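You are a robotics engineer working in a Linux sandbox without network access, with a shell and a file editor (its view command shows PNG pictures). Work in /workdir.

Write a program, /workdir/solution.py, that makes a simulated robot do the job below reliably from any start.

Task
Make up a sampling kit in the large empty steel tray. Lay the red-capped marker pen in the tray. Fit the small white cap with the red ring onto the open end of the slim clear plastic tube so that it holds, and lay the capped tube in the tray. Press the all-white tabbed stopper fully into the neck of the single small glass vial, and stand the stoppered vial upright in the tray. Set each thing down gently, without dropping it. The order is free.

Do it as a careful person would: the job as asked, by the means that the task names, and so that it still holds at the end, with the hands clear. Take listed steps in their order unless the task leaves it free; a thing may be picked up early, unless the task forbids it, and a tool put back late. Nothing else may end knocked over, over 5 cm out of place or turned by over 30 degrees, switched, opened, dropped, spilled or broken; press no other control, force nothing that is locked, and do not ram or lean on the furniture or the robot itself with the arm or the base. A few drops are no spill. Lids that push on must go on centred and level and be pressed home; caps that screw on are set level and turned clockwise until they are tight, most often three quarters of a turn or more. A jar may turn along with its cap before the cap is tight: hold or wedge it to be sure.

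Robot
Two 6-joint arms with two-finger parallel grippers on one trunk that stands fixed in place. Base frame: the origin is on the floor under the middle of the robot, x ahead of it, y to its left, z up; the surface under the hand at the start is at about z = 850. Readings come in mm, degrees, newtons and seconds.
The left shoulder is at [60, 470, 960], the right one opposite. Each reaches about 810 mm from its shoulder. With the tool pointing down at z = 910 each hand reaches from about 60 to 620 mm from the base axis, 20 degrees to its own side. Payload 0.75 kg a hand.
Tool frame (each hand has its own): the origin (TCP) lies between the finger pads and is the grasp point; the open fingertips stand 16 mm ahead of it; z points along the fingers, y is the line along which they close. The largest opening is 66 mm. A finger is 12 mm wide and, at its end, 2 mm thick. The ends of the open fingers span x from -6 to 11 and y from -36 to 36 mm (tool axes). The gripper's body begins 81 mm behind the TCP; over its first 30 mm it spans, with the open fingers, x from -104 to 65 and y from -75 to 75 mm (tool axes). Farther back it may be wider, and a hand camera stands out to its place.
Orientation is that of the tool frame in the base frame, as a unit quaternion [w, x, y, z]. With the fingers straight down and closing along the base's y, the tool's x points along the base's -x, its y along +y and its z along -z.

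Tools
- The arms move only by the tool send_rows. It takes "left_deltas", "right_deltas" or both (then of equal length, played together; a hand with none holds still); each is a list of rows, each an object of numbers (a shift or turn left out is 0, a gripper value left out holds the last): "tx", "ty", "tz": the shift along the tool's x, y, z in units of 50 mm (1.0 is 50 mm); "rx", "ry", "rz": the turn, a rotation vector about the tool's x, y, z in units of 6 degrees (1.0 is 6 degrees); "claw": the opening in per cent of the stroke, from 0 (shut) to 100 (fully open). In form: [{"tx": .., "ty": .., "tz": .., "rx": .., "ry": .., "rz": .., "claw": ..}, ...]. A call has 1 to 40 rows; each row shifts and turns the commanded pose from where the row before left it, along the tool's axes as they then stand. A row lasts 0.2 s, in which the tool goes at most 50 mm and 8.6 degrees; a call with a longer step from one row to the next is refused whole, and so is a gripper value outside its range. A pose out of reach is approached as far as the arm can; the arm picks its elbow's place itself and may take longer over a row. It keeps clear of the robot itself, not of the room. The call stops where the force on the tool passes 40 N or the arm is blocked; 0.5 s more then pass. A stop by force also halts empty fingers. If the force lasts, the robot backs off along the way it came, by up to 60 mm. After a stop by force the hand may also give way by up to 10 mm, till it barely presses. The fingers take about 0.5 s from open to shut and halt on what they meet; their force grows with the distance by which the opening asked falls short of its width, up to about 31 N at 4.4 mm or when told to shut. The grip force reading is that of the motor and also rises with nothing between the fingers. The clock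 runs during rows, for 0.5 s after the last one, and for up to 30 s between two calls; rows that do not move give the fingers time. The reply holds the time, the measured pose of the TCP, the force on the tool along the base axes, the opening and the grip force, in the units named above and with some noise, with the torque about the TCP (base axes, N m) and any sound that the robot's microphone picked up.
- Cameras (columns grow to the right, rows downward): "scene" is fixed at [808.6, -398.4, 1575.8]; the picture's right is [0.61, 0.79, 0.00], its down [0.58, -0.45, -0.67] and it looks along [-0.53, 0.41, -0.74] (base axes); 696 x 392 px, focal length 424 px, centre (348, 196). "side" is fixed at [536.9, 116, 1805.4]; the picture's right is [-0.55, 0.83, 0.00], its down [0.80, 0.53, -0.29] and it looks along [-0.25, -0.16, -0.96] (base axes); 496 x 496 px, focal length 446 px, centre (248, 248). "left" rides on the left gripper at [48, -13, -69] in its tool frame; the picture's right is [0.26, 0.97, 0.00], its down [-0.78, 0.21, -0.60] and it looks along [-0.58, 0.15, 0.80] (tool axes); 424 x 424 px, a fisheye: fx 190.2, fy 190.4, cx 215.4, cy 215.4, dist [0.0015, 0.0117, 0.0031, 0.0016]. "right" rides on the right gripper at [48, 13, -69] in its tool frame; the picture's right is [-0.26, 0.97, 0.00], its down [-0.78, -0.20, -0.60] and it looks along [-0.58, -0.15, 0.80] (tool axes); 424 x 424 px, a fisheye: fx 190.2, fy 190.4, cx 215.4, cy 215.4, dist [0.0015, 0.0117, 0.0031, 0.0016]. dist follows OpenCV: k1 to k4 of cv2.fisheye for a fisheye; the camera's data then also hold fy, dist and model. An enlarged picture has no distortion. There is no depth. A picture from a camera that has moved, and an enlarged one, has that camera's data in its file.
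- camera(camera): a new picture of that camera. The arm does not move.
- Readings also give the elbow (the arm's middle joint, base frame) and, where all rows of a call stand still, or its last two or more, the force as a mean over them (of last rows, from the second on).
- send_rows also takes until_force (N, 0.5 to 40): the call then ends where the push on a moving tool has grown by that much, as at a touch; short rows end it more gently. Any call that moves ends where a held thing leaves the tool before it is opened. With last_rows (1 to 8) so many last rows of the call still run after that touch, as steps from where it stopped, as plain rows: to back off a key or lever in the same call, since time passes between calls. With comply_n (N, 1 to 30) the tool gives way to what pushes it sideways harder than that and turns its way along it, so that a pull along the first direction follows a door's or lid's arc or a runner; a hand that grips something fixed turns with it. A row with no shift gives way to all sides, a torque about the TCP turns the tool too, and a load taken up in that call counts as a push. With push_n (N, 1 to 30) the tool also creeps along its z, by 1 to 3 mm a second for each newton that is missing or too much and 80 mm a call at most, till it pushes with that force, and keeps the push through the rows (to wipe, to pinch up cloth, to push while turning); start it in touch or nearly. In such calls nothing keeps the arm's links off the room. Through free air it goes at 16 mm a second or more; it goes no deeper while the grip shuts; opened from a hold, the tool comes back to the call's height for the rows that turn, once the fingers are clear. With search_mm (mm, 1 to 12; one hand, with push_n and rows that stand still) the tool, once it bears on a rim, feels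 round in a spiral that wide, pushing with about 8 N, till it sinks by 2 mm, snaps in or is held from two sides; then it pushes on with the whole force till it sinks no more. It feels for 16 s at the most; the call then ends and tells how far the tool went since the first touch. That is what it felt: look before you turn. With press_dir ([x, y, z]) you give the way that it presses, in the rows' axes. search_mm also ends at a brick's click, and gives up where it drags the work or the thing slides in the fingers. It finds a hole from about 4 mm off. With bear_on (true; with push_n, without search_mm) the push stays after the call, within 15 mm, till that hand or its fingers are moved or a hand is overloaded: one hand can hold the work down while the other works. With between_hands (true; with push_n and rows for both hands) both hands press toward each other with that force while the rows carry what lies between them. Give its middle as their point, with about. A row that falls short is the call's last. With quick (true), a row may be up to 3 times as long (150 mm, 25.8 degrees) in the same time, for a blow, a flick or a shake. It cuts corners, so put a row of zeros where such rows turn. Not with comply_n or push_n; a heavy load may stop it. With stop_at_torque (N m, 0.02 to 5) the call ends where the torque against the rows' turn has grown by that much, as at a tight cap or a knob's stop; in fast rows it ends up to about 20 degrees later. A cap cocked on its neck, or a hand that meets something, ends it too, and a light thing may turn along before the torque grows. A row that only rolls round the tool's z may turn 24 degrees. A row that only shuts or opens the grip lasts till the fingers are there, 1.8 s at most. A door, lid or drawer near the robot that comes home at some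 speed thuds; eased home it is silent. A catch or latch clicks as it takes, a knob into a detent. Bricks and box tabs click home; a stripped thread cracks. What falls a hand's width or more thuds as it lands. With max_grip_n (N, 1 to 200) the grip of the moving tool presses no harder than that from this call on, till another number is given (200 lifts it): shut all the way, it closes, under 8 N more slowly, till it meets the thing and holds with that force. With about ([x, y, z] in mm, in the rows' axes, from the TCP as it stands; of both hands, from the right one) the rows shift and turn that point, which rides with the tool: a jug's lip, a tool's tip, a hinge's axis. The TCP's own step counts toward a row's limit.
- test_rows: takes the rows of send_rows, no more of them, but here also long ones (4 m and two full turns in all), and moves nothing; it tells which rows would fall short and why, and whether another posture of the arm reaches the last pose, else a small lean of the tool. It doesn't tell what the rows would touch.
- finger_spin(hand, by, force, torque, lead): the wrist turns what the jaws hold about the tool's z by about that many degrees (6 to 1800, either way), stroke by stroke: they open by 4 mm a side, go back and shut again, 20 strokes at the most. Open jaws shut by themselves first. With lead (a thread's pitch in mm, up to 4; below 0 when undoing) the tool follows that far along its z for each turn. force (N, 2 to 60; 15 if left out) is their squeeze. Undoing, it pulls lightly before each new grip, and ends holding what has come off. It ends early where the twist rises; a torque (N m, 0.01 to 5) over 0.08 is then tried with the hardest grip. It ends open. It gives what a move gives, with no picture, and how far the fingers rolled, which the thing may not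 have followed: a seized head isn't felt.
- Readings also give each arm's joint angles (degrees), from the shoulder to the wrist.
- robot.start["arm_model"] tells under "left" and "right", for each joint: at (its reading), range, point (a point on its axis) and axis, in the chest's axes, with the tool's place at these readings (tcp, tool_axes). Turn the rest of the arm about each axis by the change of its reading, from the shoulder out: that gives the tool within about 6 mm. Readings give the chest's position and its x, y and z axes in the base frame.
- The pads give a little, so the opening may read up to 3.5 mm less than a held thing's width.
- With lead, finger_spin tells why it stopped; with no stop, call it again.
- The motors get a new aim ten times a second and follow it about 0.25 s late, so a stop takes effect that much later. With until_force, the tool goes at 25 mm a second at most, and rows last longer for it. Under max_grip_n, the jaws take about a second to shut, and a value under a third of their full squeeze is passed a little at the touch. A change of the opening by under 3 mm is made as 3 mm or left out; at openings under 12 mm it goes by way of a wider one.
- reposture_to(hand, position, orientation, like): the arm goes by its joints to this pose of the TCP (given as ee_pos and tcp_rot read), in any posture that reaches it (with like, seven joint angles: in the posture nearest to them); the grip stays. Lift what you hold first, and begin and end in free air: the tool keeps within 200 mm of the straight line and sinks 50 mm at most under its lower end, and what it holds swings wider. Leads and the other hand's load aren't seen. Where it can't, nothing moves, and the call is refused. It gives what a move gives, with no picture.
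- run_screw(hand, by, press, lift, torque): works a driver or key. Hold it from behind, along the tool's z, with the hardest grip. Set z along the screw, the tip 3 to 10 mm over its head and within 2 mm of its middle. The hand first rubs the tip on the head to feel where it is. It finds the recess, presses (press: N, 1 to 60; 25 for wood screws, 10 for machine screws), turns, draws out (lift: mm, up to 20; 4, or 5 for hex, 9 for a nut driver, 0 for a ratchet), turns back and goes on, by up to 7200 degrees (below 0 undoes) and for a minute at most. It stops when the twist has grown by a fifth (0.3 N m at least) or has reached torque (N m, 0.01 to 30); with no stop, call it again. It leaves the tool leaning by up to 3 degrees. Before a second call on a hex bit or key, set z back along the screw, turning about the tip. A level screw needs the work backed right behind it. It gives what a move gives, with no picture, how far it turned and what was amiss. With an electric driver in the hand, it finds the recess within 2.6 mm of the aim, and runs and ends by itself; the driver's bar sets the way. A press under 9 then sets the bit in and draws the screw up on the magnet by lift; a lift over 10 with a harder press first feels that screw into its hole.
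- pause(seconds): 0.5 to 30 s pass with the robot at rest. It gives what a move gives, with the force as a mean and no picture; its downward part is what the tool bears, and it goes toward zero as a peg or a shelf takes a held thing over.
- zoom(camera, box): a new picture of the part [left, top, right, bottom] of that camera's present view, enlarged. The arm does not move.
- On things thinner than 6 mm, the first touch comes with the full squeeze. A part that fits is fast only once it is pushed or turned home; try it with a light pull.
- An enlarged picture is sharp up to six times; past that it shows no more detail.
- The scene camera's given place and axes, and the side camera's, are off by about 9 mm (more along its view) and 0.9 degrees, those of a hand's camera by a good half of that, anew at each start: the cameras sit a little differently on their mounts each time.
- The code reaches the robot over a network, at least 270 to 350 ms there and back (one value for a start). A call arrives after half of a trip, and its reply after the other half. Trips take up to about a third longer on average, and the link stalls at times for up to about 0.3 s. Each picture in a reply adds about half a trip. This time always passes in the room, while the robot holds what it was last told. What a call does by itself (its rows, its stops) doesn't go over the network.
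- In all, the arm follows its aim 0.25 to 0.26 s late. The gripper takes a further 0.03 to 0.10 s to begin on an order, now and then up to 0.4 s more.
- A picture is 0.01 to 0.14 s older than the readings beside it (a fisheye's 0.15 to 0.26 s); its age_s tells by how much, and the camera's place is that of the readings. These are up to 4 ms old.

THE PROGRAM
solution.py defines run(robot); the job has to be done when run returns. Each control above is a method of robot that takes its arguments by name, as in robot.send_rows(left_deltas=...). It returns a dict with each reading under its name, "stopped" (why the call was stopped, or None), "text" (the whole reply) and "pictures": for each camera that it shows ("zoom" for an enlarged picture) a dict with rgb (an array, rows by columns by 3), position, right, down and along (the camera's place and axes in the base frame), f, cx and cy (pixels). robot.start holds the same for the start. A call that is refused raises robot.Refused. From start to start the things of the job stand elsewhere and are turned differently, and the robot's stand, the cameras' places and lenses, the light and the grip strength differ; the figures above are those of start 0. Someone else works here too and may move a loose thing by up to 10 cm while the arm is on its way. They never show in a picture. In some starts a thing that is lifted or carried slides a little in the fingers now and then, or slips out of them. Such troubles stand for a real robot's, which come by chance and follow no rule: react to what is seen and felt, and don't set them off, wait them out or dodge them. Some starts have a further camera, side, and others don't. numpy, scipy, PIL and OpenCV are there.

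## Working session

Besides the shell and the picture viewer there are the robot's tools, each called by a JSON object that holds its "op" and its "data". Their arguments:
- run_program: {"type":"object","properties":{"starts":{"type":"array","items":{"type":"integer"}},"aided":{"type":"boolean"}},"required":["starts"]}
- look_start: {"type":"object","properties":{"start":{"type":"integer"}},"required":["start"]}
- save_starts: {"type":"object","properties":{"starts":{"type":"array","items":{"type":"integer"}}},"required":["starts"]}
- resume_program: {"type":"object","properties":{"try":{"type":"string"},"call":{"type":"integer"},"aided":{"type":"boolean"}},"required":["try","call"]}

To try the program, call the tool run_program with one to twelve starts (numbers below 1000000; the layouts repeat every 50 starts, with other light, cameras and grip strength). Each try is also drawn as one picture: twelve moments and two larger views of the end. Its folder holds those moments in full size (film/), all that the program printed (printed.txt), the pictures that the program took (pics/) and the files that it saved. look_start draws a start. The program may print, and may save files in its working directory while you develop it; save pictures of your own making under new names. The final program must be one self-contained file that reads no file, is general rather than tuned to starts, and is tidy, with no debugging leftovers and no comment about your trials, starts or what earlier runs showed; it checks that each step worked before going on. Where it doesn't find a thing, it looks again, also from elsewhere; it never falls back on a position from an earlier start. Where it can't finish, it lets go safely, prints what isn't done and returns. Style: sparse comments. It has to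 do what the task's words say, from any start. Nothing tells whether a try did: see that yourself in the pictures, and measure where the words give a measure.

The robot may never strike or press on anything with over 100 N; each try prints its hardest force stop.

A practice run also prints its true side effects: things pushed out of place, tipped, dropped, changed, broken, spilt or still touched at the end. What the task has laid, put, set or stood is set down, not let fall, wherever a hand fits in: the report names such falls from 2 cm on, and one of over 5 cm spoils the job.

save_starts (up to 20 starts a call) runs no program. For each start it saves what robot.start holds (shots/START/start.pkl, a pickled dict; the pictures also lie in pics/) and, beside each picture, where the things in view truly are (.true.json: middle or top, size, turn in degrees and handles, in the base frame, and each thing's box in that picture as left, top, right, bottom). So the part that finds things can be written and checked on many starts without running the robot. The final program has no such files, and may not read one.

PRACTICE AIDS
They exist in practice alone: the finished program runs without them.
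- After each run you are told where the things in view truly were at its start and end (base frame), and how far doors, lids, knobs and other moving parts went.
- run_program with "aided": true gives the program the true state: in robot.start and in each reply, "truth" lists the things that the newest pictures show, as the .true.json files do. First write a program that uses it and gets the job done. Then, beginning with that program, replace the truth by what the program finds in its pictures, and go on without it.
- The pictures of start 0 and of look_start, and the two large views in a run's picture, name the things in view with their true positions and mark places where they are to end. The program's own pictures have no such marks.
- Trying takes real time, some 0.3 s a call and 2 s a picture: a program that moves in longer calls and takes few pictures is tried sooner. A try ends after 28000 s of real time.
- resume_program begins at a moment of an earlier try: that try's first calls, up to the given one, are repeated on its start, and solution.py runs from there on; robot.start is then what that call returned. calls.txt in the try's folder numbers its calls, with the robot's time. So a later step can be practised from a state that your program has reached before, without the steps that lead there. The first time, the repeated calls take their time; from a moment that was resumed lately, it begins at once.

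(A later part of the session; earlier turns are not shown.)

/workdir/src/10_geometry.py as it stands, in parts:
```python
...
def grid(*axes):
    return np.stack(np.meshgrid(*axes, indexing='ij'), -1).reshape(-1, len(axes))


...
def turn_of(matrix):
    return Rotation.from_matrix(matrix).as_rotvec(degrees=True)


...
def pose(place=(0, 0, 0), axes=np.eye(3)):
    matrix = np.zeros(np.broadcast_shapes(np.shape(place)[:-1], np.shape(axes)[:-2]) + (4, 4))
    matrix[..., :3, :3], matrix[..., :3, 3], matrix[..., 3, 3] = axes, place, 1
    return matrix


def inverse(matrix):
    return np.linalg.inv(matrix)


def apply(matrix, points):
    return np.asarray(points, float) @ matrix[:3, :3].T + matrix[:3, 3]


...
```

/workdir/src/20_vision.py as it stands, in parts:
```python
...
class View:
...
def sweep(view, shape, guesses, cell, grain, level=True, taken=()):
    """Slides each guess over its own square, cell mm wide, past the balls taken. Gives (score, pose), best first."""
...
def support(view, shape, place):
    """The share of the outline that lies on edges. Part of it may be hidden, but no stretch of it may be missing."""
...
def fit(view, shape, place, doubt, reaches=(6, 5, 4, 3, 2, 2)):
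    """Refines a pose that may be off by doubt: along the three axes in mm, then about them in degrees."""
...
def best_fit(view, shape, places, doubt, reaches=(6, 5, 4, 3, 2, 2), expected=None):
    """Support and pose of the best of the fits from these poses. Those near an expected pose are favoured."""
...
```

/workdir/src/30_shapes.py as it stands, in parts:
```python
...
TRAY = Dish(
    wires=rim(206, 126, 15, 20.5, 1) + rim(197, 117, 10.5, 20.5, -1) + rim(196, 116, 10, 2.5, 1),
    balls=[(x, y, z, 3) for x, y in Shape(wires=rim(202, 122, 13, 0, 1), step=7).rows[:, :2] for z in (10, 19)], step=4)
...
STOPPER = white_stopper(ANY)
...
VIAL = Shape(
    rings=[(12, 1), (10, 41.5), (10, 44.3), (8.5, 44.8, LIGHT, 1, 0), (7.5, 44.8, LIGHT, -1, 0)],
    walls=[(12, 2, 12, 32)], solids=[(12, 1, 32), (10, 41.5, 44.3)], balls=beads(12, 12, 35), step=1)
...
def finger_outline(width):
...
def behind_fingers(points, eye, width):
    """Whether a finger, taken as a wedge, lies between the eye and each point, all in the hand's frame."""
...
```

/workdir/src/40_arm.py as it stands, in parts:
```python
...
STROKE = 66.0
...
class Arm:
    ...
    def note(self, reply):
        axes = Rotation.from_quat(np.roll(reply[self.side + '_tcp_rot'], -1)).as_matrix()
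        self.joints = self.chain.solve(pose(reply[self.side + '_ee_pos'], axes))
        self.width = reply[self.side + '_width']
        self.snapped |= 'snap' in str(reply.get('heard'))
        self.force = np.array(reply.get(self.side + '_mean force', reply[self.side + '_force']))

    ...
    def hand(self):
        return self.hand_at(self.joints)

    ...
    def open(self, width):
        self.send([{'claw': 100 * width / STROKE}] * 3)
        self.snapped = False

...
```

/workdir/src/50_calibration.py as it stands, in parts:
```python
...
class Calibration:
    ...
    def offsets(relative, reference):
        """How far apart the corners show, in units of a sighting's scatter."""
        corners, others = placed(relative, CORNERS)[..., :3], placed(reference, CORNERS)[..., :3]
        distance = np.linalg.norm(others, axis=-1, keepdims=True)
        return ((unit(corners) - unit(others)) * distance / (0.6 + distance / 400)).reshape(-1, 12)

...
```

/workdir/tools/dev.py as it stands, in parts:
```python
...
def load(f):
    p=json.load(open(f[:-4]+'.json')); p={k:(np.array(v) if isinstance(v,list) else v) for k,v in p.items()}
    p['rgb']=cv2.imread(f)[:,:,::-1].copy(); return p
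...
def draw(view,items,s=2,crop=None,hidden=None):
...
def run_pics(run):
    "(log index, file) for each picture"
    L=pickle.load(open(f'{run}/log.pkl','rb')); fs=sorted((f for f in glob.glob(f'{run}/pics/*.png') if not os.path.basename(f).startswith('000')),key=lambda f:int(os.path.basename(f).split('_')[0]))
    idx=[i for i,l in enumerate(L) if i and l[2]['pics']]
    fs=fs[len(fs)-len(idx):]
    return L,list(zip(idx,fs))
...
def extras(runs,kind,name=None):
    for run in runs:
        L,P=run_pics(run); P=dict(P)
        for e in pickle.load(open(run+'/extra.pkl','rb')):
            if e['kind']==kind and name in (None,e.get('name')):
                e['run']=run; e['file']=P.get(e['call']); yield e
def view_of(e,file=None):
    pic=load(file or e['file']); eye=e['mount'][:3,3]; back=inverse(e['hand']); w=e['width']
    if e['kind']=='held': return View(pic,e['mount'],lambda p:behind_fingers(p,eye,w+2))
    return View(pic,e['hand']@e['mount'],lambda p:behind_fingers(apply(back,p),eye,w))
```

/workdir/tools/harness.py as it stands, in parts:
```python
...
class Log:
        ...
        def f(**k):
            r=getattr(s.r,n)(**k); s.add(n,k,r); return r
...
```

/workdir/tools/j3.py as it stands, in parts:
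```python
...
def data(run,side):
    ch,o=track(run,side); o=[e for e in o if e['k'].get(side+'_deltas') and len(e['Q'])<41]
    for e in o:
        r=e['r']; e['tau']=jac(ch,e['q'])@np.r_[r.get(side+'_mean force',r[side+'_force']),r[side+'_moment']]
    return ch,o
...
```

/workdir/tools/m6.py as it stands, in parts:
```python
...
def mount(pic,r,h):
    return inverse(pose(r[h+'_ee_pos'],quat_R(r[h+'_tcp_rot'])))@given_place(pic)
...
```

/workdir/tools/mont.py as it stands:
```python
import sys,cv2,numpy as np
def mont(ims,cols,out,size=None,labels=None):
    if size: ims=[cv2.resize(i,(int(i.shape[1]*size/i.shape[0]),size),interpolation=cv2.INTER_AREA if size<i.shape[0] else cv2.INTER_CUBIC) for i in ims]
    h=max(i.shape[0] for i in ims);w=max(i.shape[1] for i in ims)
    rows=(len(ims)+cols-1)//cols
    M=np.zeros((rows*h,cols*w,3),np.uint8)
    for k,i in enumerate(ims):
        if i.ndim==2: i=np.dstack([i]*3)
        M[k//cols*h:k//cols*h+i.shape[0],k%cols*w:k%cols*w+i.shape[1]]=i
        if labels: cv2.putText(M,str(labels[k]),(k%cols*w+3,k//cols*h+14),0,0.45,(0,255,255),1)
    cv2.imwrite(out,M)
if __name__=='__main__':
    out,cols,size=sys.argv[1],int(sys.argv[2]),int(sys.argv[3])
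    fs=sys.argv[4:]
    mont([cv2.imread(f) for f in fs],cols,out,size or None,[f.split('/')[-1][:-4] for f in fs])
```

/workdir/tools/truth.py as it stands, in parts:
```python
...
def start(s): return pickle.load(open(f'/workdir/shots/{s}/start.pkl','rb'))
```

```bash
cd /workdir; awk '/put the stopper/{f=1} f' runs/037_start57/diag.txt | sed 's/  */ /g' | cut -c1-150 | head -36
```

```text
#362 t1003 STEP ['put the stopper in the vial']
#362 t1003 CHECKPOINT 3
#362 t1003 plan stopper 0.0 right [ 283. -308. 859.] tilt 0 -> [ 420. -268. 923.] tilt 0 True
#366 t1015 look r stopper (10) 0.74 moved [ 0.3 -0.5 0.3] err [ 8.5 5.8 -0.4] tilt 0.0/0
#368 t1018 look r stopper (5) 0.70 moved [-0.2 0.2 0. ] err [ 8.3 6. -0.4] tilt 0.0/0
#372 t1025 held r stopper w17.9 far0.69 0.69 moved [-0.2 -3.4 0.7] [ 0.3 -1.4 1.2] err [ 8.4 6.3 -1.6] tilt 1.1/1 
#372 t1025 plan stopper 0.0 right False -> [ 419. -265. 923.] tilt 1 True
#376 t1035 held r stopper w17.9 far0.66 0.66 moved [-0.3 -0. 0.6] [ 0.3 0.8 -0. ] err [ 8.9 9. -1.7] tilt 1.1/2 
#377 t1035 look r vial (10) 0.79 moved [-0.8 0.2 0.1] err [ 7.4 8.9 -1.9] tilt 0.5/0
#380 t1042 held r stopper w17.9 far0.64 0.64 moved [ 0. -0. -0.1] [-0.4 0.1 -0. ] err [ 9. 8.3 -1.8] tilt 0.3/1 kept
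#381 t1042 look r vial (4) 0.76 moved [ 0.8 -0.2 0. ] err [ 8.2 8.8 -1.9] tilt 0.7/0
#398 t1076 sink r 6 left 6.3 n 17 miss [-0.38 0.05] max 0.7 push 6.7 [-1.2 -0.7 12.7]
#401 t1081 held r stopper w17.9 far0.66 0.66 moved [ 0.1 -0. -0.1] [-0.1 0. -0. ] err [ 9.2 8.5 -1.7] tilt 0.3/2 kept
#402 t1081 look r vial (10) 0.79 moved [-0.2 0.5 -0.2] err [ 8. 9.2 -2.1] tilt 0.5/0
#404 t1087 held r stopper w17.9 far0.66 0.67 moved [ 0.1 -0. -0.1] [-0.3 0. -0.4] err [ 8.8 8.6 -1.7] tilt 0.3/1 
#405 t1087 look r vial (4) 0.75 moved [-0.2 -0.2 0. ] err [ 7.8 9. -2.1] tilt 0.6/0
#419 t1115 sink r 6 left 9.4 n 14 miss [-0.3 -0.03] max 0.4 push 7.2 [ 1.6 0.6 12.8]
#422 t1120 held r stopper w17.8 far0.69 0.69 moved [0.3 0. 0.1] [-0.4 3.2 0. ] err [ 8.2 8.4 -2.1] tilt 3.6/5 
#423 t1120 look r vial (10) 0.77 moved [0.3 0.4 1. ] err [ 8.1 8.4 -1.1] tilt 0.3/0
#425 t1126 held r stopper w17.8 far0.68 0.68 moved [ 0.1 0. -0.1] [ 0.1 0.1 -0.4] err [ 9.2 8.8 -1.7] tilt 0.3/1 kept
#426 t1126 look r vial (4) 0.76 moved [0.4 0.2 0. ] err [ 8.5 8.6 -1.1] tilt 0.5/0
#446 t1165 sink r 6 left 5.5 n 20 miss [-0.68 -0.4 ] max 1.5 push 6.9 [ 5.7 3.2 16.1]
#449 t1170 held r stopper w18.0 far0.68 0.68 moved [ 0.1 0.1 -0.1] [ 0.2 0.1 -0.4] err [ 8.4 8.8 -1.5] tilt 0.3/1 
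#450 t1170 look r vial (10) 0.78 moved [-0.3 0.3 -0.7] err [ 8.2 8.9 -1.8] tilt 0.5/0
#452 t1176 held r stopper w18.0 far0.64 0.65 moved [-0. 0. 0.1] [-0. 0.3 -0.4] err [ 8.3 9.5 -1.6] tilt 0.4/2 kept
#453 t1176 look r vial (4) 0.75 moved [0.5 0.3 0. ] err [ 8.7 9.2 -1.8] tilt 0.6/0
#471 t1212 sink r 6 left 6.3 n 18 miss [-0.44 -0.44] max 0.9 push 6.4 [-2.8 -1.4 8.9]
#474 t1216 held r stopper w18.0 far0.69 0.69 moved [ 0. -0. -0.] [ 0.1 0.5 -0. ] err [ 8. 8.4 -2. ] tilt 0.4/1 kept
#475 t1216 look r vial (10) 0.79 moved [-0.1 -0.7 -0. ] err [ 8.6 8.5 -1.9] tilt 0.5/0
#477 t1222 held r stopper w18.0 far0.66 0.66 moved [-0. -0. 0.1] [ 0.1 -0.1 -0.4] err [ 8.7 9.4 -1.9] tilt 0.1/2 kept
#478 t1222 look r vial (4) 0.76 moved [0.3 0.5 0. ] err [ 8.9 9. -1.9] tilt 0.6/0
#494 t1254 sink r 6 left 9.8 n 16 miss [-0.7 -0.16] max 1.1 push 6.5 [-7.2 -3.5 9.2]
#497 t1259 held r stopper w17.9 far0.67 0.67 moved [ 0.1 0. -0.1] [-0. 0.4 -0.4] err [ 8.8 9. -2.1] tilt 0.1/1 kept
#498 t1259 look r vial (10) 0.79 moved [ 0.6 -0.5 -0. ] err [ 8.5 8.5 -1.9] tilt 0.5/0
#500 t1265 held r stopper w17.9 far0.67 0.67 moved [-0.1 -0. 0.1] [ 0.1 0.3 -0. ] err [ 8.5 8.8 -2.2] tilt 0.1/1 kept
#501 t1265 look r vial (4) 0.75 moved [ 0.8 -0. 0. ] err [ 9.2 8.5 -1.9] tilt 0.6/0
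```

```bash
cd /workdir/tools; cat > t39.py <<'E'
from dev import *
run='../runs/037_start57'
L=pickle.load(open(run+'/log.pkl','rb')); X=pickle.load(open(run+'/extra.pkl','rb'))
print(open(run+'/diag.txt').read().split('\n')[:3])
for a,b in ((381,400),(426,448)):
  for i in range(a,b):
    T={t['name'][:9]:t for t in L[i][2].get('truth') or [] if 'centre' in t}
    e=[e for e in X if e['kind']=='sink' and e['call']==i]
    print(i,[(T[n]['centre'],T[n]['tilt']) for n in('white tab','empty gla') if n in T],e and (e[0]['miss'].round(1),round(e[0]['push'],1),round(e[0]['lead'],1),e[0]['force'][2].round()))
H=[e for e in extras([run],'held') if e['call']==380][0]; K=[e for e in extras([run],'look') if e['call']==381][0]
ims=[draw(view_of(H),[(STOPPER,H['place']),(finger_outline(H['width']),np.eye(4))],1.5),draw(view_of(K),[(VIAL,K['place'])],1.5)]
cv2.imwrite('../v/a.png',np.hstack(ims))
E
python3 t39.py
```

```text
['#3 t2 fingers left 0.97 [-6.65 -3.27  7.01]', '#4 t2 fingers right 0.79 [ 5.12  0.76 -1.59]', '#51 t211 cal True 14 [1.5 0.7 0.7 0.8 0.7 0.6 0.8 1.9 1.5 1.4 2.  1.2 1.3 1.9] [19.89 -8.63  2.05]']
381 [([410.0, -277.0, 911.0], 1), ([412.0, -277.0, 872.0], 0)] (array([  1.2,   0.4, -15.9]), 0, np.float64(-9.4), np.float64(-0.0))
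382 [([411.0, -277.0, 911.0], 1), ([412.0, -277.0, 872.0], 0)] (array([  0.4,   0.3, -15.6]), 0, np.float64(-8.5), np.float64(2.0))
383 [([411.0, -277.0, 911.0], 1), ([412.0, -277.0, 872.0], 0)] (array([  0.2,  -0. , -15.6]), 0, np.float64(-6.2), np.float64(-0.0))
384 [([411.0, -278.0, 911.0], 1), ([412.0, -277.0, 872.0], 0)] (array([  0.1,   0.5, -15.5]), 0, np.float64(-4.2), np.float64(1.0))
385 [([412.0, -277.0, 911.0], 1), ([412.0, -277.0, 872.0], 0)] (array([ -0.3,  -0.1, -15.4]), 0, np.float64(-2.4), np.float64(3.0))
386 [([411.0, -277.0, 910.0], 1), ([412.0, -277.0, 872.0], 0)] (array([  0.2,   0.1, -14.8]), 0, np.float64(-1.6), np.float64(-1.0))
387 [([412.0, -277.0, 909.0], 1), ([412.0, -277.0, 872.0], 0)] (array([ -0.5,  -0.7, -13.9]), np.float64(0.0), np.float64(-0.4), np.float64(3.0))
388 [([412.0, -277.0, 908.0], 1), ([412.0, -277.0, 872.0], 0)] (array([ -0.5,  -0.6, -13.3]), np.float64(0.5), np.float64(0.1), np.float64(1.0))
389 [([412.0, -277.0, 908.0], 1), ([412.0, -277.0, 872.0], 0)] (array([ -0.5,  -0.3, -12.9]), np.float64(1.8), np.float64(1.4), np.float64(3.0))
390 [([411.0, -277.0, 905.0], 2), ([412.0, -277.0, 872.0], 0)] (array([  0.7,   0.3, -10. ]), np.float64(0.0), np.float64(-1.0), np.float64(-1.0))
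391 [([412.0, -277.0, 905.0], 2), ([412.0, -277.0, 872.0], 0)] (array([-0.6,  0.1, -9.6]), np.float64(0.9), np.float64(-0.1), np.float64(0.0))
392 [([412.0, -277.0, 904.0], 2), ([412.0, -277.0, 872.0], 0)] (array([-0.6, -0.2, -8.9]), np.float64(2.0), np.float64(1.0), np.float64(5.0))
393 [([412.0, -277.0, 902.0], 2), ([412.0, -277.0, 872.0], 0)] (array([-0.4,  0.1, -6.5]), np.float64(0.0), np.float64(-0.2), np.float64(4.0))
394 [([412.0, -277.0, 901.0], 2), ([412.0, -277.0, 872.0], 0)] (array([-0.6,  0. , -6.4]), np.float64(1.4), np.float64(1.3), np.float64(7.0))
395 [([412.0, -277.0, 901.0], 2), ([412.0, -277.0, 872.0], 0)] (array([-0.6, -0.1, -6.4]), np.float64(3.2), np.float64(3.1), np.float64(7.0))
396 [([412.0, -277.0, 901.0], 2), ([412.0, -277.0, 872.0], 0)] (array([-0.6, -0.1, -6.3]), np.float64(4.9), np.float64(4.8), np.float64(8.0))
397 [([412.0, -277.0, 901.0], 2), ([412.0, -277.0, 872.0], 0)] (array([-0.4,  0.1, -6.3]), np.float64(6.7), np.float64(6.6), np.float64(13.0))
398 [([412.0, -277.0, 901.0], 2), ([412.0, -277.0, 872.0], 0)] []
399 [([413.0, -276.0, 913.0], 2), ([412.0, -277.0, 872.0], 0)] []
426 [([412.0, -276.0, 914.0], 1), ([412.0, -276.0, 872.0], 0)] (array([  0.2,   0.3, -18.1]), 0, np.float64(-9.1), np.float64(0.0))
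427 [([412.0, -276.0, 914.0], 1), ([412.0, -276.0, 872.0], 0)] (array([  0.5,   0. , -18.3]), 0, np.float64(-6.8), np.float64(-2.0))
428 [([412.0, -276.0, 914.0], 1), ([412.0, -276.0, 872.0], 0)] (array([  0.6,  -0.1, -18.3]), 0, np.float64(-5.1), np.float64(0.0))
429 [([412.0, -276.0, 914.0], 1), ([412.0, -276.0, 872.0], 0)] (array([  0.4,  -0.3, -18.4]), 0, np.float64(-3.4), np.float64(2.0))
430 [([413.0, -275.0, 914.0], 1), ([412.0, -276.0, 872.0], 0)] (array([ -0.7,  -0.3, -18.2]), 0, np.float64(-1.1), np.float64(2.0))
431 [([413.0, -276.0, 914.0], 1), ([412.0, -276.0, 872.0], 0)] (array([ -0.5,  -0.2, -17.8]), np.float64(0.1), np.float64(0.1), np.float64(5.0))
432 [([413.0, -276.0, 912.0], 1), ([412.0, -276.0, 872.0], 0)] (array([ -0. ,  -0.1, -15.9]), np.float64(0.0), np.float64(0.0), np.float64(3.0))
433 [([413.0, -276.0, 910.0], 1), ([412.0, -276.0, 872.0], 0)] (array([  0.1,   0.1, -14.4]), np.float64(0.0), np.float64(-0.1), np.float64(0.0))
434 [([412.0, -276.0, 909.0], 1), ([412.0, -276.0, 872.0], 0)] (array([  0.3,   0.1, -12.8]), np.float64(0.0), np.float64(-1.1), np.float64(-1.0))
435 [([414.0, -276.0, 907.0], 1), ([412.0, -276.0, 872.0], 0)] (array([ -1.5,   0.2, -11.5]), np.float64(0.0), np.float64(-0.7), np.float64(3.0))
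436 [([414.0, -276.0, 907.0], 1), ([412.0, -276.0, 872.0], 0)] (array([ -1.2,   0.1, -11.2]), np.float64(0.8), np.float64(0.2), np.float64(3.0))
437 [([413.0, -276.0, 906.0], 1), ([412.0, -276.0, 872.0], 0)] (array([  0.4,   0.2, -10.3]), np.float64(0.0), np.float64(0.1), np.float64(2.0))
438 [([412.0, -276.0, 905.0], 1), ([412.0, -276.0, 872.0], 0)] (array([ 0.5, -0.2, -8.9]), np.float64(0.0), np.float64(0.3), np.float64(0.0))
439 [([412.0, -276.0, 903.0], 2), ([412.0, -276.0, 872.0], 0)] (array([ 0.5, -0.2, -7.8]), np.float64(0.0), np.float64(0.8), np.float64(0.0))
440 [([414.0, -275.0, 902.0], 1), ([413.0, -276.0, 873.0], 1)] (array([-1.2, -1. , -6.4]), np.float64(0.0), np.float64(0.1), np.float64(5.0))
441 [([413.0, -275.0, 902.0], 2), ([412.0, -276.0, 872.0], 0)] (array([-0.2, -0.5, -5.8]), np.float64(0.5), np.float64(0.6), np.float64(3.0))
442 [([413.0, -275.0, 902.0], 2), ([412.0, -276.0, 872.0], 0)] (array([ 0.1, -0.3, -5.8]), np.float64(1.6), np.float64(1.7), np.float64(2.0))
443 [([413.0, -275.0, 902.0], 2), ([412.0, -276.0, 872.0], 0)] (array([-0. , -0.3, -5.7]), np.float64(3.2), np.float64(3.4), np.float64(7.0))
444 [([413.0, -275.0, 901.0], 2), ([412.0, -276.0, 872.0], 0)] (array([-0.3, -0.4, -5.6]), np.float64(4.5), np.float64(4.6), np.float64(10.0))
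445 [([414.0, -275.0, 901.0], 2), ([413.0, -276.0, 872.0], 1)] (array([-0.7, -0.4, -5.5]), np.float64(6.9), np.float64(7.0), np.float64(16.0))
446 [([414.0, -275.0, 901.0], 2), ([413.0, -276.0, 873.0], 1)] []
447 [([413.0, -275.0, 912.0], 2), ([412.0, -276.0, 872.0], 0)] []
```

View /workdir/v/a.png

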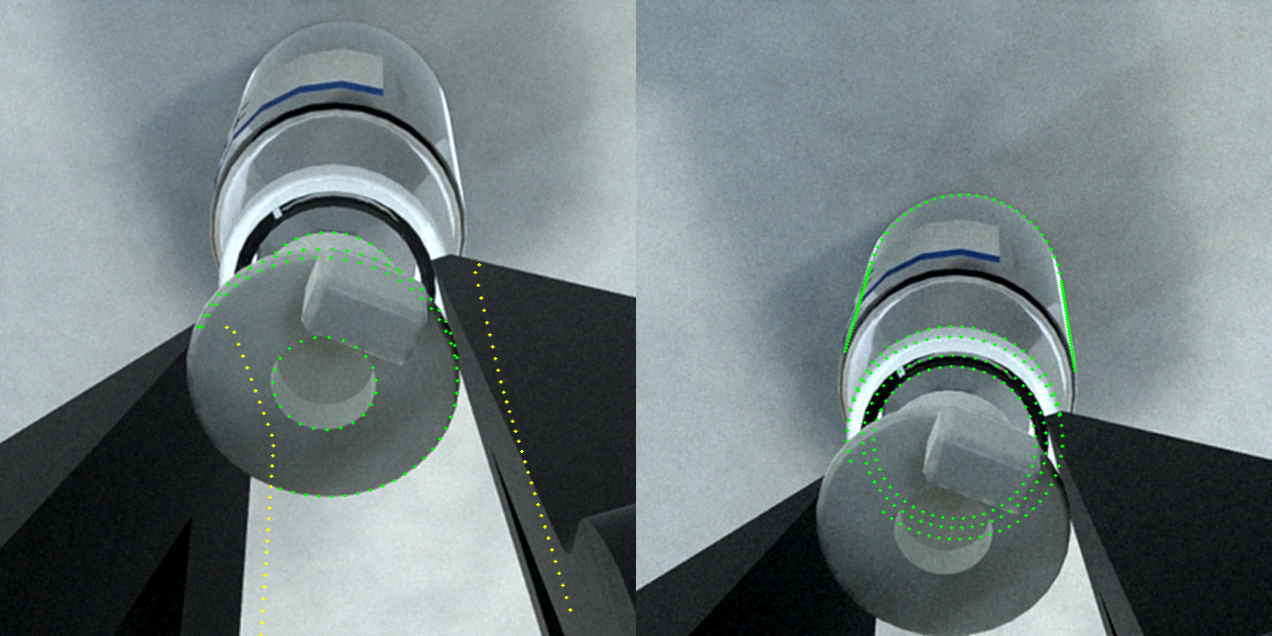

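```bash
cd /workdir/tools; cat > t40.py <<'E'
from dev import *
class R:
    def __init__(s,run):
        s.L,s.P=run_pics(run); s.start=dict(s.L[0][2]); s.start['pictures']={c:load(f'{run}/pics/000_{c}.png') for c in('left','right')}
def first(run,side):
    r=R(run); arm=Arm(r,side,[]); i,f=[(i,f) for i,f in r.P if r.L[i][1].get('camera')==side][0]
    return View(load(f),arm.mount),arm
if __name__=='__main__':
    ims=[]
    for run,side in (('037_start57','right'),('036_start24','right'),('031_start9','left'),('037_start57','left')):
        view,arm=first('../runs/'+run,side); shape=finger_outline(arm.width)
        guesses=pose(grid(range(-12,13,8),range(-12,13,8),range(-18,19,3)))
        S=sweep(view,shape,guesses,8,0.7)
        F=[fit(view,shape,p,[10]*3+[0.05]*3,(10,8,6,4,3,2)) for _,p in S[:12]]
        print(run,side,[(round(s,2),round(support(view,shape,f),2),f[:3,3].round(1).tolist()) for (s,p),f in zip(S,F)][:12:2])
        ims.append(draw(view,[(shape,max(F[:6],key=lambda f:support(view,shape,f)))],1.5))
    cv2.imwrite('../v/a.png',np.vstack([np.hstack(ims[:2]),np.hstack(ims[2:])]))
E
python3 t40.py; grep -h fingers ../runs/03*/diag.txt | awk '$1=="#3"||$1=="#4"{print $5}' | sort -n | head -20 | tr '\n' ' '
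```

```text
037_start57 right [(0.49, np.float64(0.65), [3.1, -2.1, 6.9]), (0.46, np.float64(0.65), [3.1, -2.1, 7.0]), (0.41, np.float64(0.65), [3.1, -2.1, 6.9]), (0.39, np.float64(0.65), [3.1, -2.1, 6.9]), (0.36, np.float64(0.65), [3.1, -2.1, 6.9]), (0.35, np.float64(0.79), [5.1, 0.8, -1.6])]
036_start24 right [(0.56, np.float64(0.73), [-5.7, 0.4, -1.8]), (0.46, np.float64(0.73), [-5.7, 0.4, -1.8]), (0.42, np.float64(0.73), [-5.7, 0.4, -1.8]), (0.37, np.float64(0.73), [-5.7, 0.4, -1.8]), (0.35, np.float64(0.73), [-5.7, 0.4, -1.8]), (0.31, np.float64(0.67), [-2.7, 3.2, -7.3])]
031_start9 left [(0.59, np.float64(0.66), [3.7, 2.7, -0.8]), (0.51, np.float64(0.66), [3.7, 2.7, -0.8]), (0.39, np.float64(0.66), [3.7, 2.7, -0.8]), (0.37, np.float64(0.66), [3.7, 2.7, -0.8]), (0.34, np.float64(0.62), [6.0, -0.5, -8.3]), (0.32, np.float64(0.66), [3.7, 2.7, -0.8])]
037_start57 left [(0.58, np.float64(0.97), [-6.6, -3.3, 7.0]), (0.51, np.float64(0.97), [-6.6, -3.3, 7.0]), (0.49, np.float64(0.97), [-6.6, -3.3, 7.0]), (0.49, np.float64(0.97), [-6.6, -3.3, 7.0]), (0.48, np.float64(0.97), [-6.7, -3.3, 7.0]), (0.44, np.float64(0.97), [-6.6, -3.3, 7.0])]
0.66 0.66 0.68 0.68 0.70 0.70 0.71 0.71 0.72 0.73 0.73 0.73 0.73 0.73 0.73 0.73 0.73 0.73 0.78 0.79 
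```

View /workdir/v/a.png

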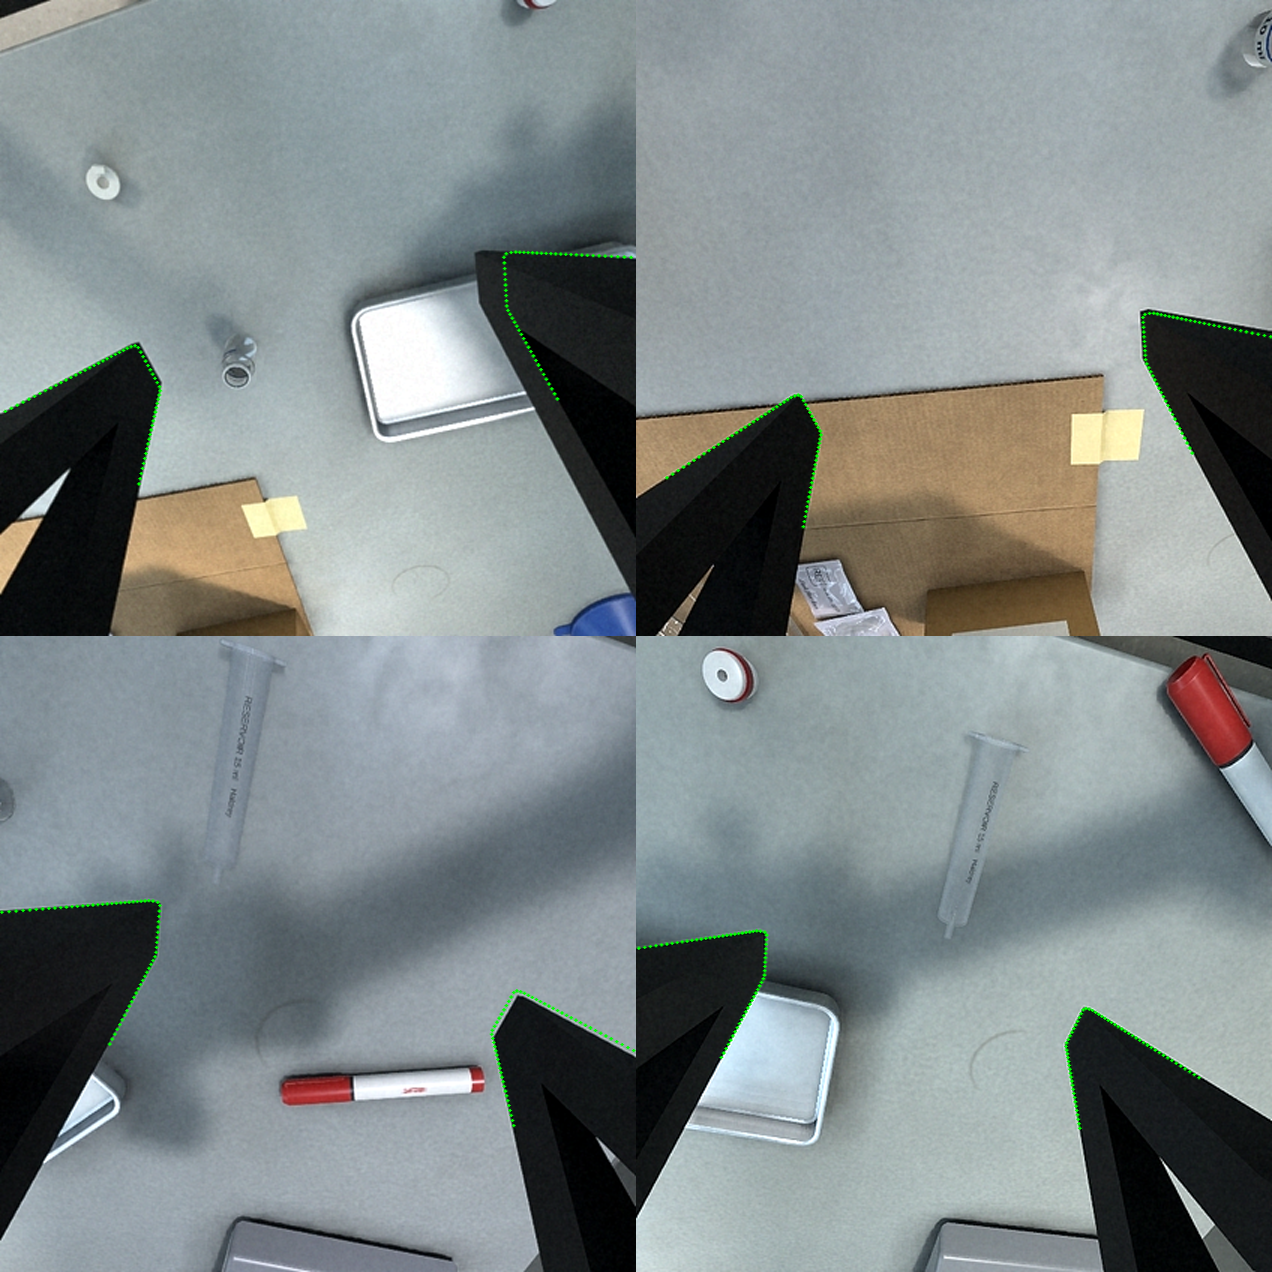

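```bash
cd /workdir/tools; cat > t41.py <<'E'
from t40 import *
from multiprocessing import Pool
def go(view,arm,rot,floor):
    d=view.data
    if floor: view=View({**d,'rgb':np.maximum(d['rgb'],floor*np.median(d['rgb'],axis=(0,1)))},view.place)
    shape=finger_outline(arm.width)
    guesses=pose(grid(range(-12,13,8),range(-12,13,8),range(-18,19,3)))
    F=[fit(view,shape,p,[10]*3+[rot]*3,(10,8,6,4,3,2)) for _,p in sweep(view,shape,guesses,8,0.7)[:10]]
    F=sorted(((support(view,shape,f),f) for f in F),key=lambda x:-x[0])
    other=[s for s,f in F if np.linalg.norm(f[:3,3]-F[0][1][:3,3])>2]
    return F[0][0],F[0][1],other[0] if other else 0
def one(a):
    try: view,arm=first(*a)
    except Exception as e: return None
    rgb=view.data['rgb'].mean(2)
    return a,go(view,arm,0.05,0),go(view,arm,1,0),go(view,arm,1,0.4),np.percentile(rgb,[5,15,50])
runs={int(r.split('start')[-1]):r for r in sorted(glob.glob('../runs/03[013567]_start*')) if os.path.exists(r+'/log.pkl')}
with Pool(2) as P: R=[x for x in P.map(one,[(r,s) for r in runs.values() for s in('left','right')],1) if x]
for k in(1,2,3): print(k,'support',np.percentile([r[k][0] for r in R],[0,5,25,50]),'runner-up',np.percentile([r[k][2] for r in R],[50,90,100]))
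D=np.array([r[3][1][:3,3]-r[1][1][:3,3] for r in R]); print('new-old',np.median(D,0),np.percentile(abs(D),90,axis=0))
D=np.array([r[3][1][:3,3]-r[2][1][:3,3] for r in R]); print('floor-nofloor',np.median(D,0),np.percentile(abs(D),90,axis=0))
print('rot',np.array([turn_of(r[3][1][:3,:3]) for r in R]).std(0),np.array([turn_of(r[3][1][:3,:3]) for r in R]).mean(0),np.percentile([r[4] for r in R],[0,50,100],axis=0))
for r in R:
    if np.linalg.norm(r[3][1][:3,3]-r[1][1][:3,3])>1 or min(r[2][0],r[3][0])<.85: print(r[0],[(round(x[0],2),x[1][:3,3].round(1).tolist()) for x in r[1:4]])
E
time python3 t41.py
```

```text
1 support [0.66 0.7  0.81 0.92] runner-up [0.   0.63 0.72]
2 support [0.77 0.97 0.99 0.99] runner-up [0.   0.81 0.84]
3 support [0.73 0.96 0.97 0.99] runner-up [0.   0.63 0.76]
new-old [-0.02  0.02  0.44] [0.18 0.25 0.83]
floor-nofloor [-0.06  0.01  0.39] [0.09 0.04 0.59]
rot [0.24 0.23 0.34] [-0.02  0.05  0.04] [[ 10.67  21.67  90.33]
 [ 18.67  47.38 133.5 ]
 [ 31.67 114.67 189.67]]
('../runs/031_start11', 'left') [(np.float64(0.71), [7.6, -1.8, -8.8]), (np.float64(0.99), [7.9, -1.2, -7.8]), (np.float64(0.98), [7.9, -1.2, -7.5])]
('../runs/031_start14', 'left') [(np.float64(0.71), [2.9, 1.3, -4.1]), (np.float64(0.99), [0.9, 4.3, 2.7]), (np.float64(0.96), [0.8, 4.3, 3.1])]
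('../runs/033_start19', 'left') [(np.float64(0.73), [2.2, -4.8, 6.4]), (np.float64(0.99), [2.5, -4.4, 7.2]), (np.float64(0.99), [2.5, -4.4, 7.4])]
('../runs/037_start50', 'right') [(np.float64(0.73), [2.4, 4.4, -1.8]), (np.float64(0.97), [2.6, 4.1, -1.1]), (np.float64(0.98), [2.5, 4.1, -0.5])]
('../runs/037_start57', 'right') [(np.float64(0.79), [5.1, 0.8, -1.6]), (np.float64(0.99), [3.1, -2.4, 5.5]), (np.float64(0.95), [3.1, -2.4, 5.9])]
('../runs/037_start74', 'left') [(np.float64(0.68), [-11.7, 5.0, 9.5]), (np.float64(0.77), [-11.3, 5.0, 9.5]), (np.float64(0.73), [-11.4, 5.1, 9.7])]
real	0m44.160s
user	1m24.434s
sys	0m1.444s
```

```bash
cd /workdir/tools; cat > t42.py <<'E'
from t40 import *
view,arm=first('../runs/037_start74','left'); shape=finger_outline(arm.width)
p=fit(view,shape,pose([-11.3,5,9.5]),[10]*3+[1]*3,(10,8,6,4,3,2))
ims=[draw(view,[(shape,p)],1.5)]
L,P=run_pics('../runs/037_start79')
cam=[(i,f) for i,f in P if i<54 and L[i][0]=='camera']
print([(i,L[i][1]['camera']) for i,f in cam])
T=[cv2.resize(cv2.imread(f),(318,318)) for i,f in cam if L[i][1]['camera']=='right']
T+=[T[0]*0]*(12-len(T))
ims.append(cv2.resize(np.vstack([np.hstack(T[k:k+4]) for k in(0,4,8)]),(848,636)))
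cv2.imwrite('../v/a.png',np.hstack(ims))
E
python3 t42.py
```

```text
[(14, 'left'), (17, 'left'), (19, 'left'), (21, 'left'), (24, 'left'), (26, 'left'), (29, 'left'), (32, 'right'), (35, 'right'), (37, 'right'), (39, 'right'), (41, 'right'), (43, 'right'), (45, 'right'), (47, 'right'), (49, 'right'), (52, 'right')]
```

View /workdir/v/a.png

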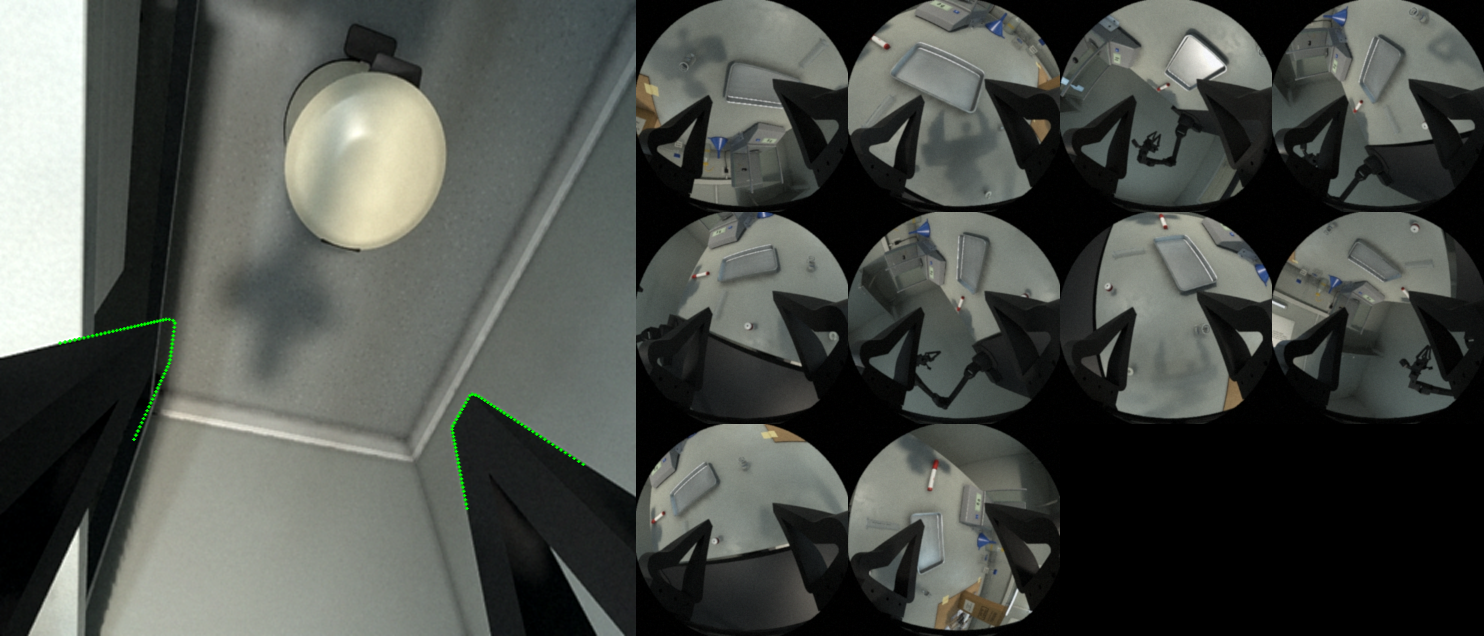

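```bash
cd /workdir/tools; cat > t43.py <<'E'
from dev import *
import dev
from multiprocessing import Pool
class R:
    def __init__(s,st): s.start=st
def say(*a): pass
def one(run,show=False):
    L,P=run_pics(run)
    try: d=pickle.load(open(run+'/state_0.pkl','rb'))
    except Exception: return None
    arms={}
    for side,s in zip(('left','right'),d['arms']):
        a=arms[side]=Arm(R(d['start']),side,[]); a.errors=s['errors']; a.mount=s['mount']
    end=[int(l.split()[0][1:]) for l in open(run+'/diag.txt') if ' cal ' in l][0]
    out=[]; ims=[]
    for i,f in P:
        if i<=end and L[i][0]=='camera':
            a=arms[L[i][1]['camera']]; j=max(k for k in range(i) if a.side+'_ee_pos' in L[k][2] and L[k][0]=='send_rows'); a.note(L[j][2])
            view=View(load(f),np.eye(4),lambda p:behind_fingers(apply(a.mount,p),a.mount[:3,3],STROKE))
            g=inverse(a.hand@a.mount)@d['things']['tray']
            s,p=best_fit(view,TRAY,[g],[15]*3+[6]*3,(5,4,3,3,2,2,1.5))
            out.append((s,np.linalg.norm(Calibration.offsets(g,p))))
            if show and a.side=='right': ims.append(cv2.resize(draw(view,[(TRAY,p)],3,0.3),(400,400)))
    if show: cv2.imwrite('../v/a.png',np.vstack([np.hstack(ims[:4]),np.hstack(ims[4:8])]))
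    return run[8:],np.array(out)
if __name__=='__main__':
    r=one('../runs/037_start79',True); print(r[1].T)
    with Pool(2) as Q: R_=[x for x in Q.map(one,sorted(glob.glob('../runs/03[567]_start*')),1) if x]
    for n,o in R_: print(n,len(o),np.sort(o[:,0])[:4],np.median(o[:,0]).round(2),o[:,1].max().round(1))
E
time python3 t43.py
```

```text
[[0.73 0.74 0.69 0.84 0.71 0.69 0.67 0.65 0.61 0.71 0.48 0.46 0.48 0.55 0.45 0.47 0.67]
 [1.44 1.45 1.53 2.66 1.43 1.52 1.37 5.83 5.23 3.52 5.4  5.95 5.13 3.87 3.23 7.08 3.06]]
035_start16 15 [0.5  0.57 0.58 0.63] 0.68 4.4
035_start21 14 [0.6  0.62 0.63 0.64] 0.67 3.5
035_start22 14 [0.72 0.73 0.73 0.77] 0.79 2.1
035_start23 14 [0.59 0.59 0.62 0.62] 0.66 2.3
035_start24 14 [0.67 0.73 0.73 0.74] 0.79 2.5
035_start25 14 [0.59 0.61 0.64 0.67] 0.71 6.8
035_start26 14 [0.51 0.52 0.59 0.62] 0.73 4.0
035_start27 14 [0.73 0.75 0.77 0.79] 0.83 2.9
036_start24 14 [0.64 0.67 0.68 0.73] 0.76 1.6
036_start25 14 [0.61 0.68 0.68 0.69] 0.74 2.9
036_start26 14 [0.51 0.51 0.55 0.56] 0.71 2.5
036_start27 14 [0.77 0.78 0.8  0.81] 0.84 2.3
036_start28 14 [0.57 0.58 0.58 0.6 ] 0.68 3.4
036_start29 14 [0.61 0.63 0.63 0.63] 0.71 3.2
036_start67 14 [0.65 0.68 0.73 0.75] 0.78 2.3
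036_start70 14 [0.61 0.63 0.66 0.68] 0.73 3.3
037_start50 15 [0.46 0.51 0.55 0.55] 0.68 3.7
037_start53 14 [0.62 0.64 0.65 0.66] 0.73 3.1
037_start57 14 [0.58 0.61 0.68 0.71] 0.78 2.4
037_start61 14 [0.57 0.59 0.6  0.61] 0.66 4.1
037_start63 14 [0.61 0.63 0.68 0.69] 0.74 2.6
037_start74 14 [0.53 0.58 0.69 0.7 ] 0.73 2.7
037_start78 15 [0.46 0.51 0.56 0.57] 0.63 3.2
037_start79 17 [0.45 0.46 0.47 0.48] 0.67 7.1
real	0m8.874s
user	0m14.586s
sys	0m0.757s
```

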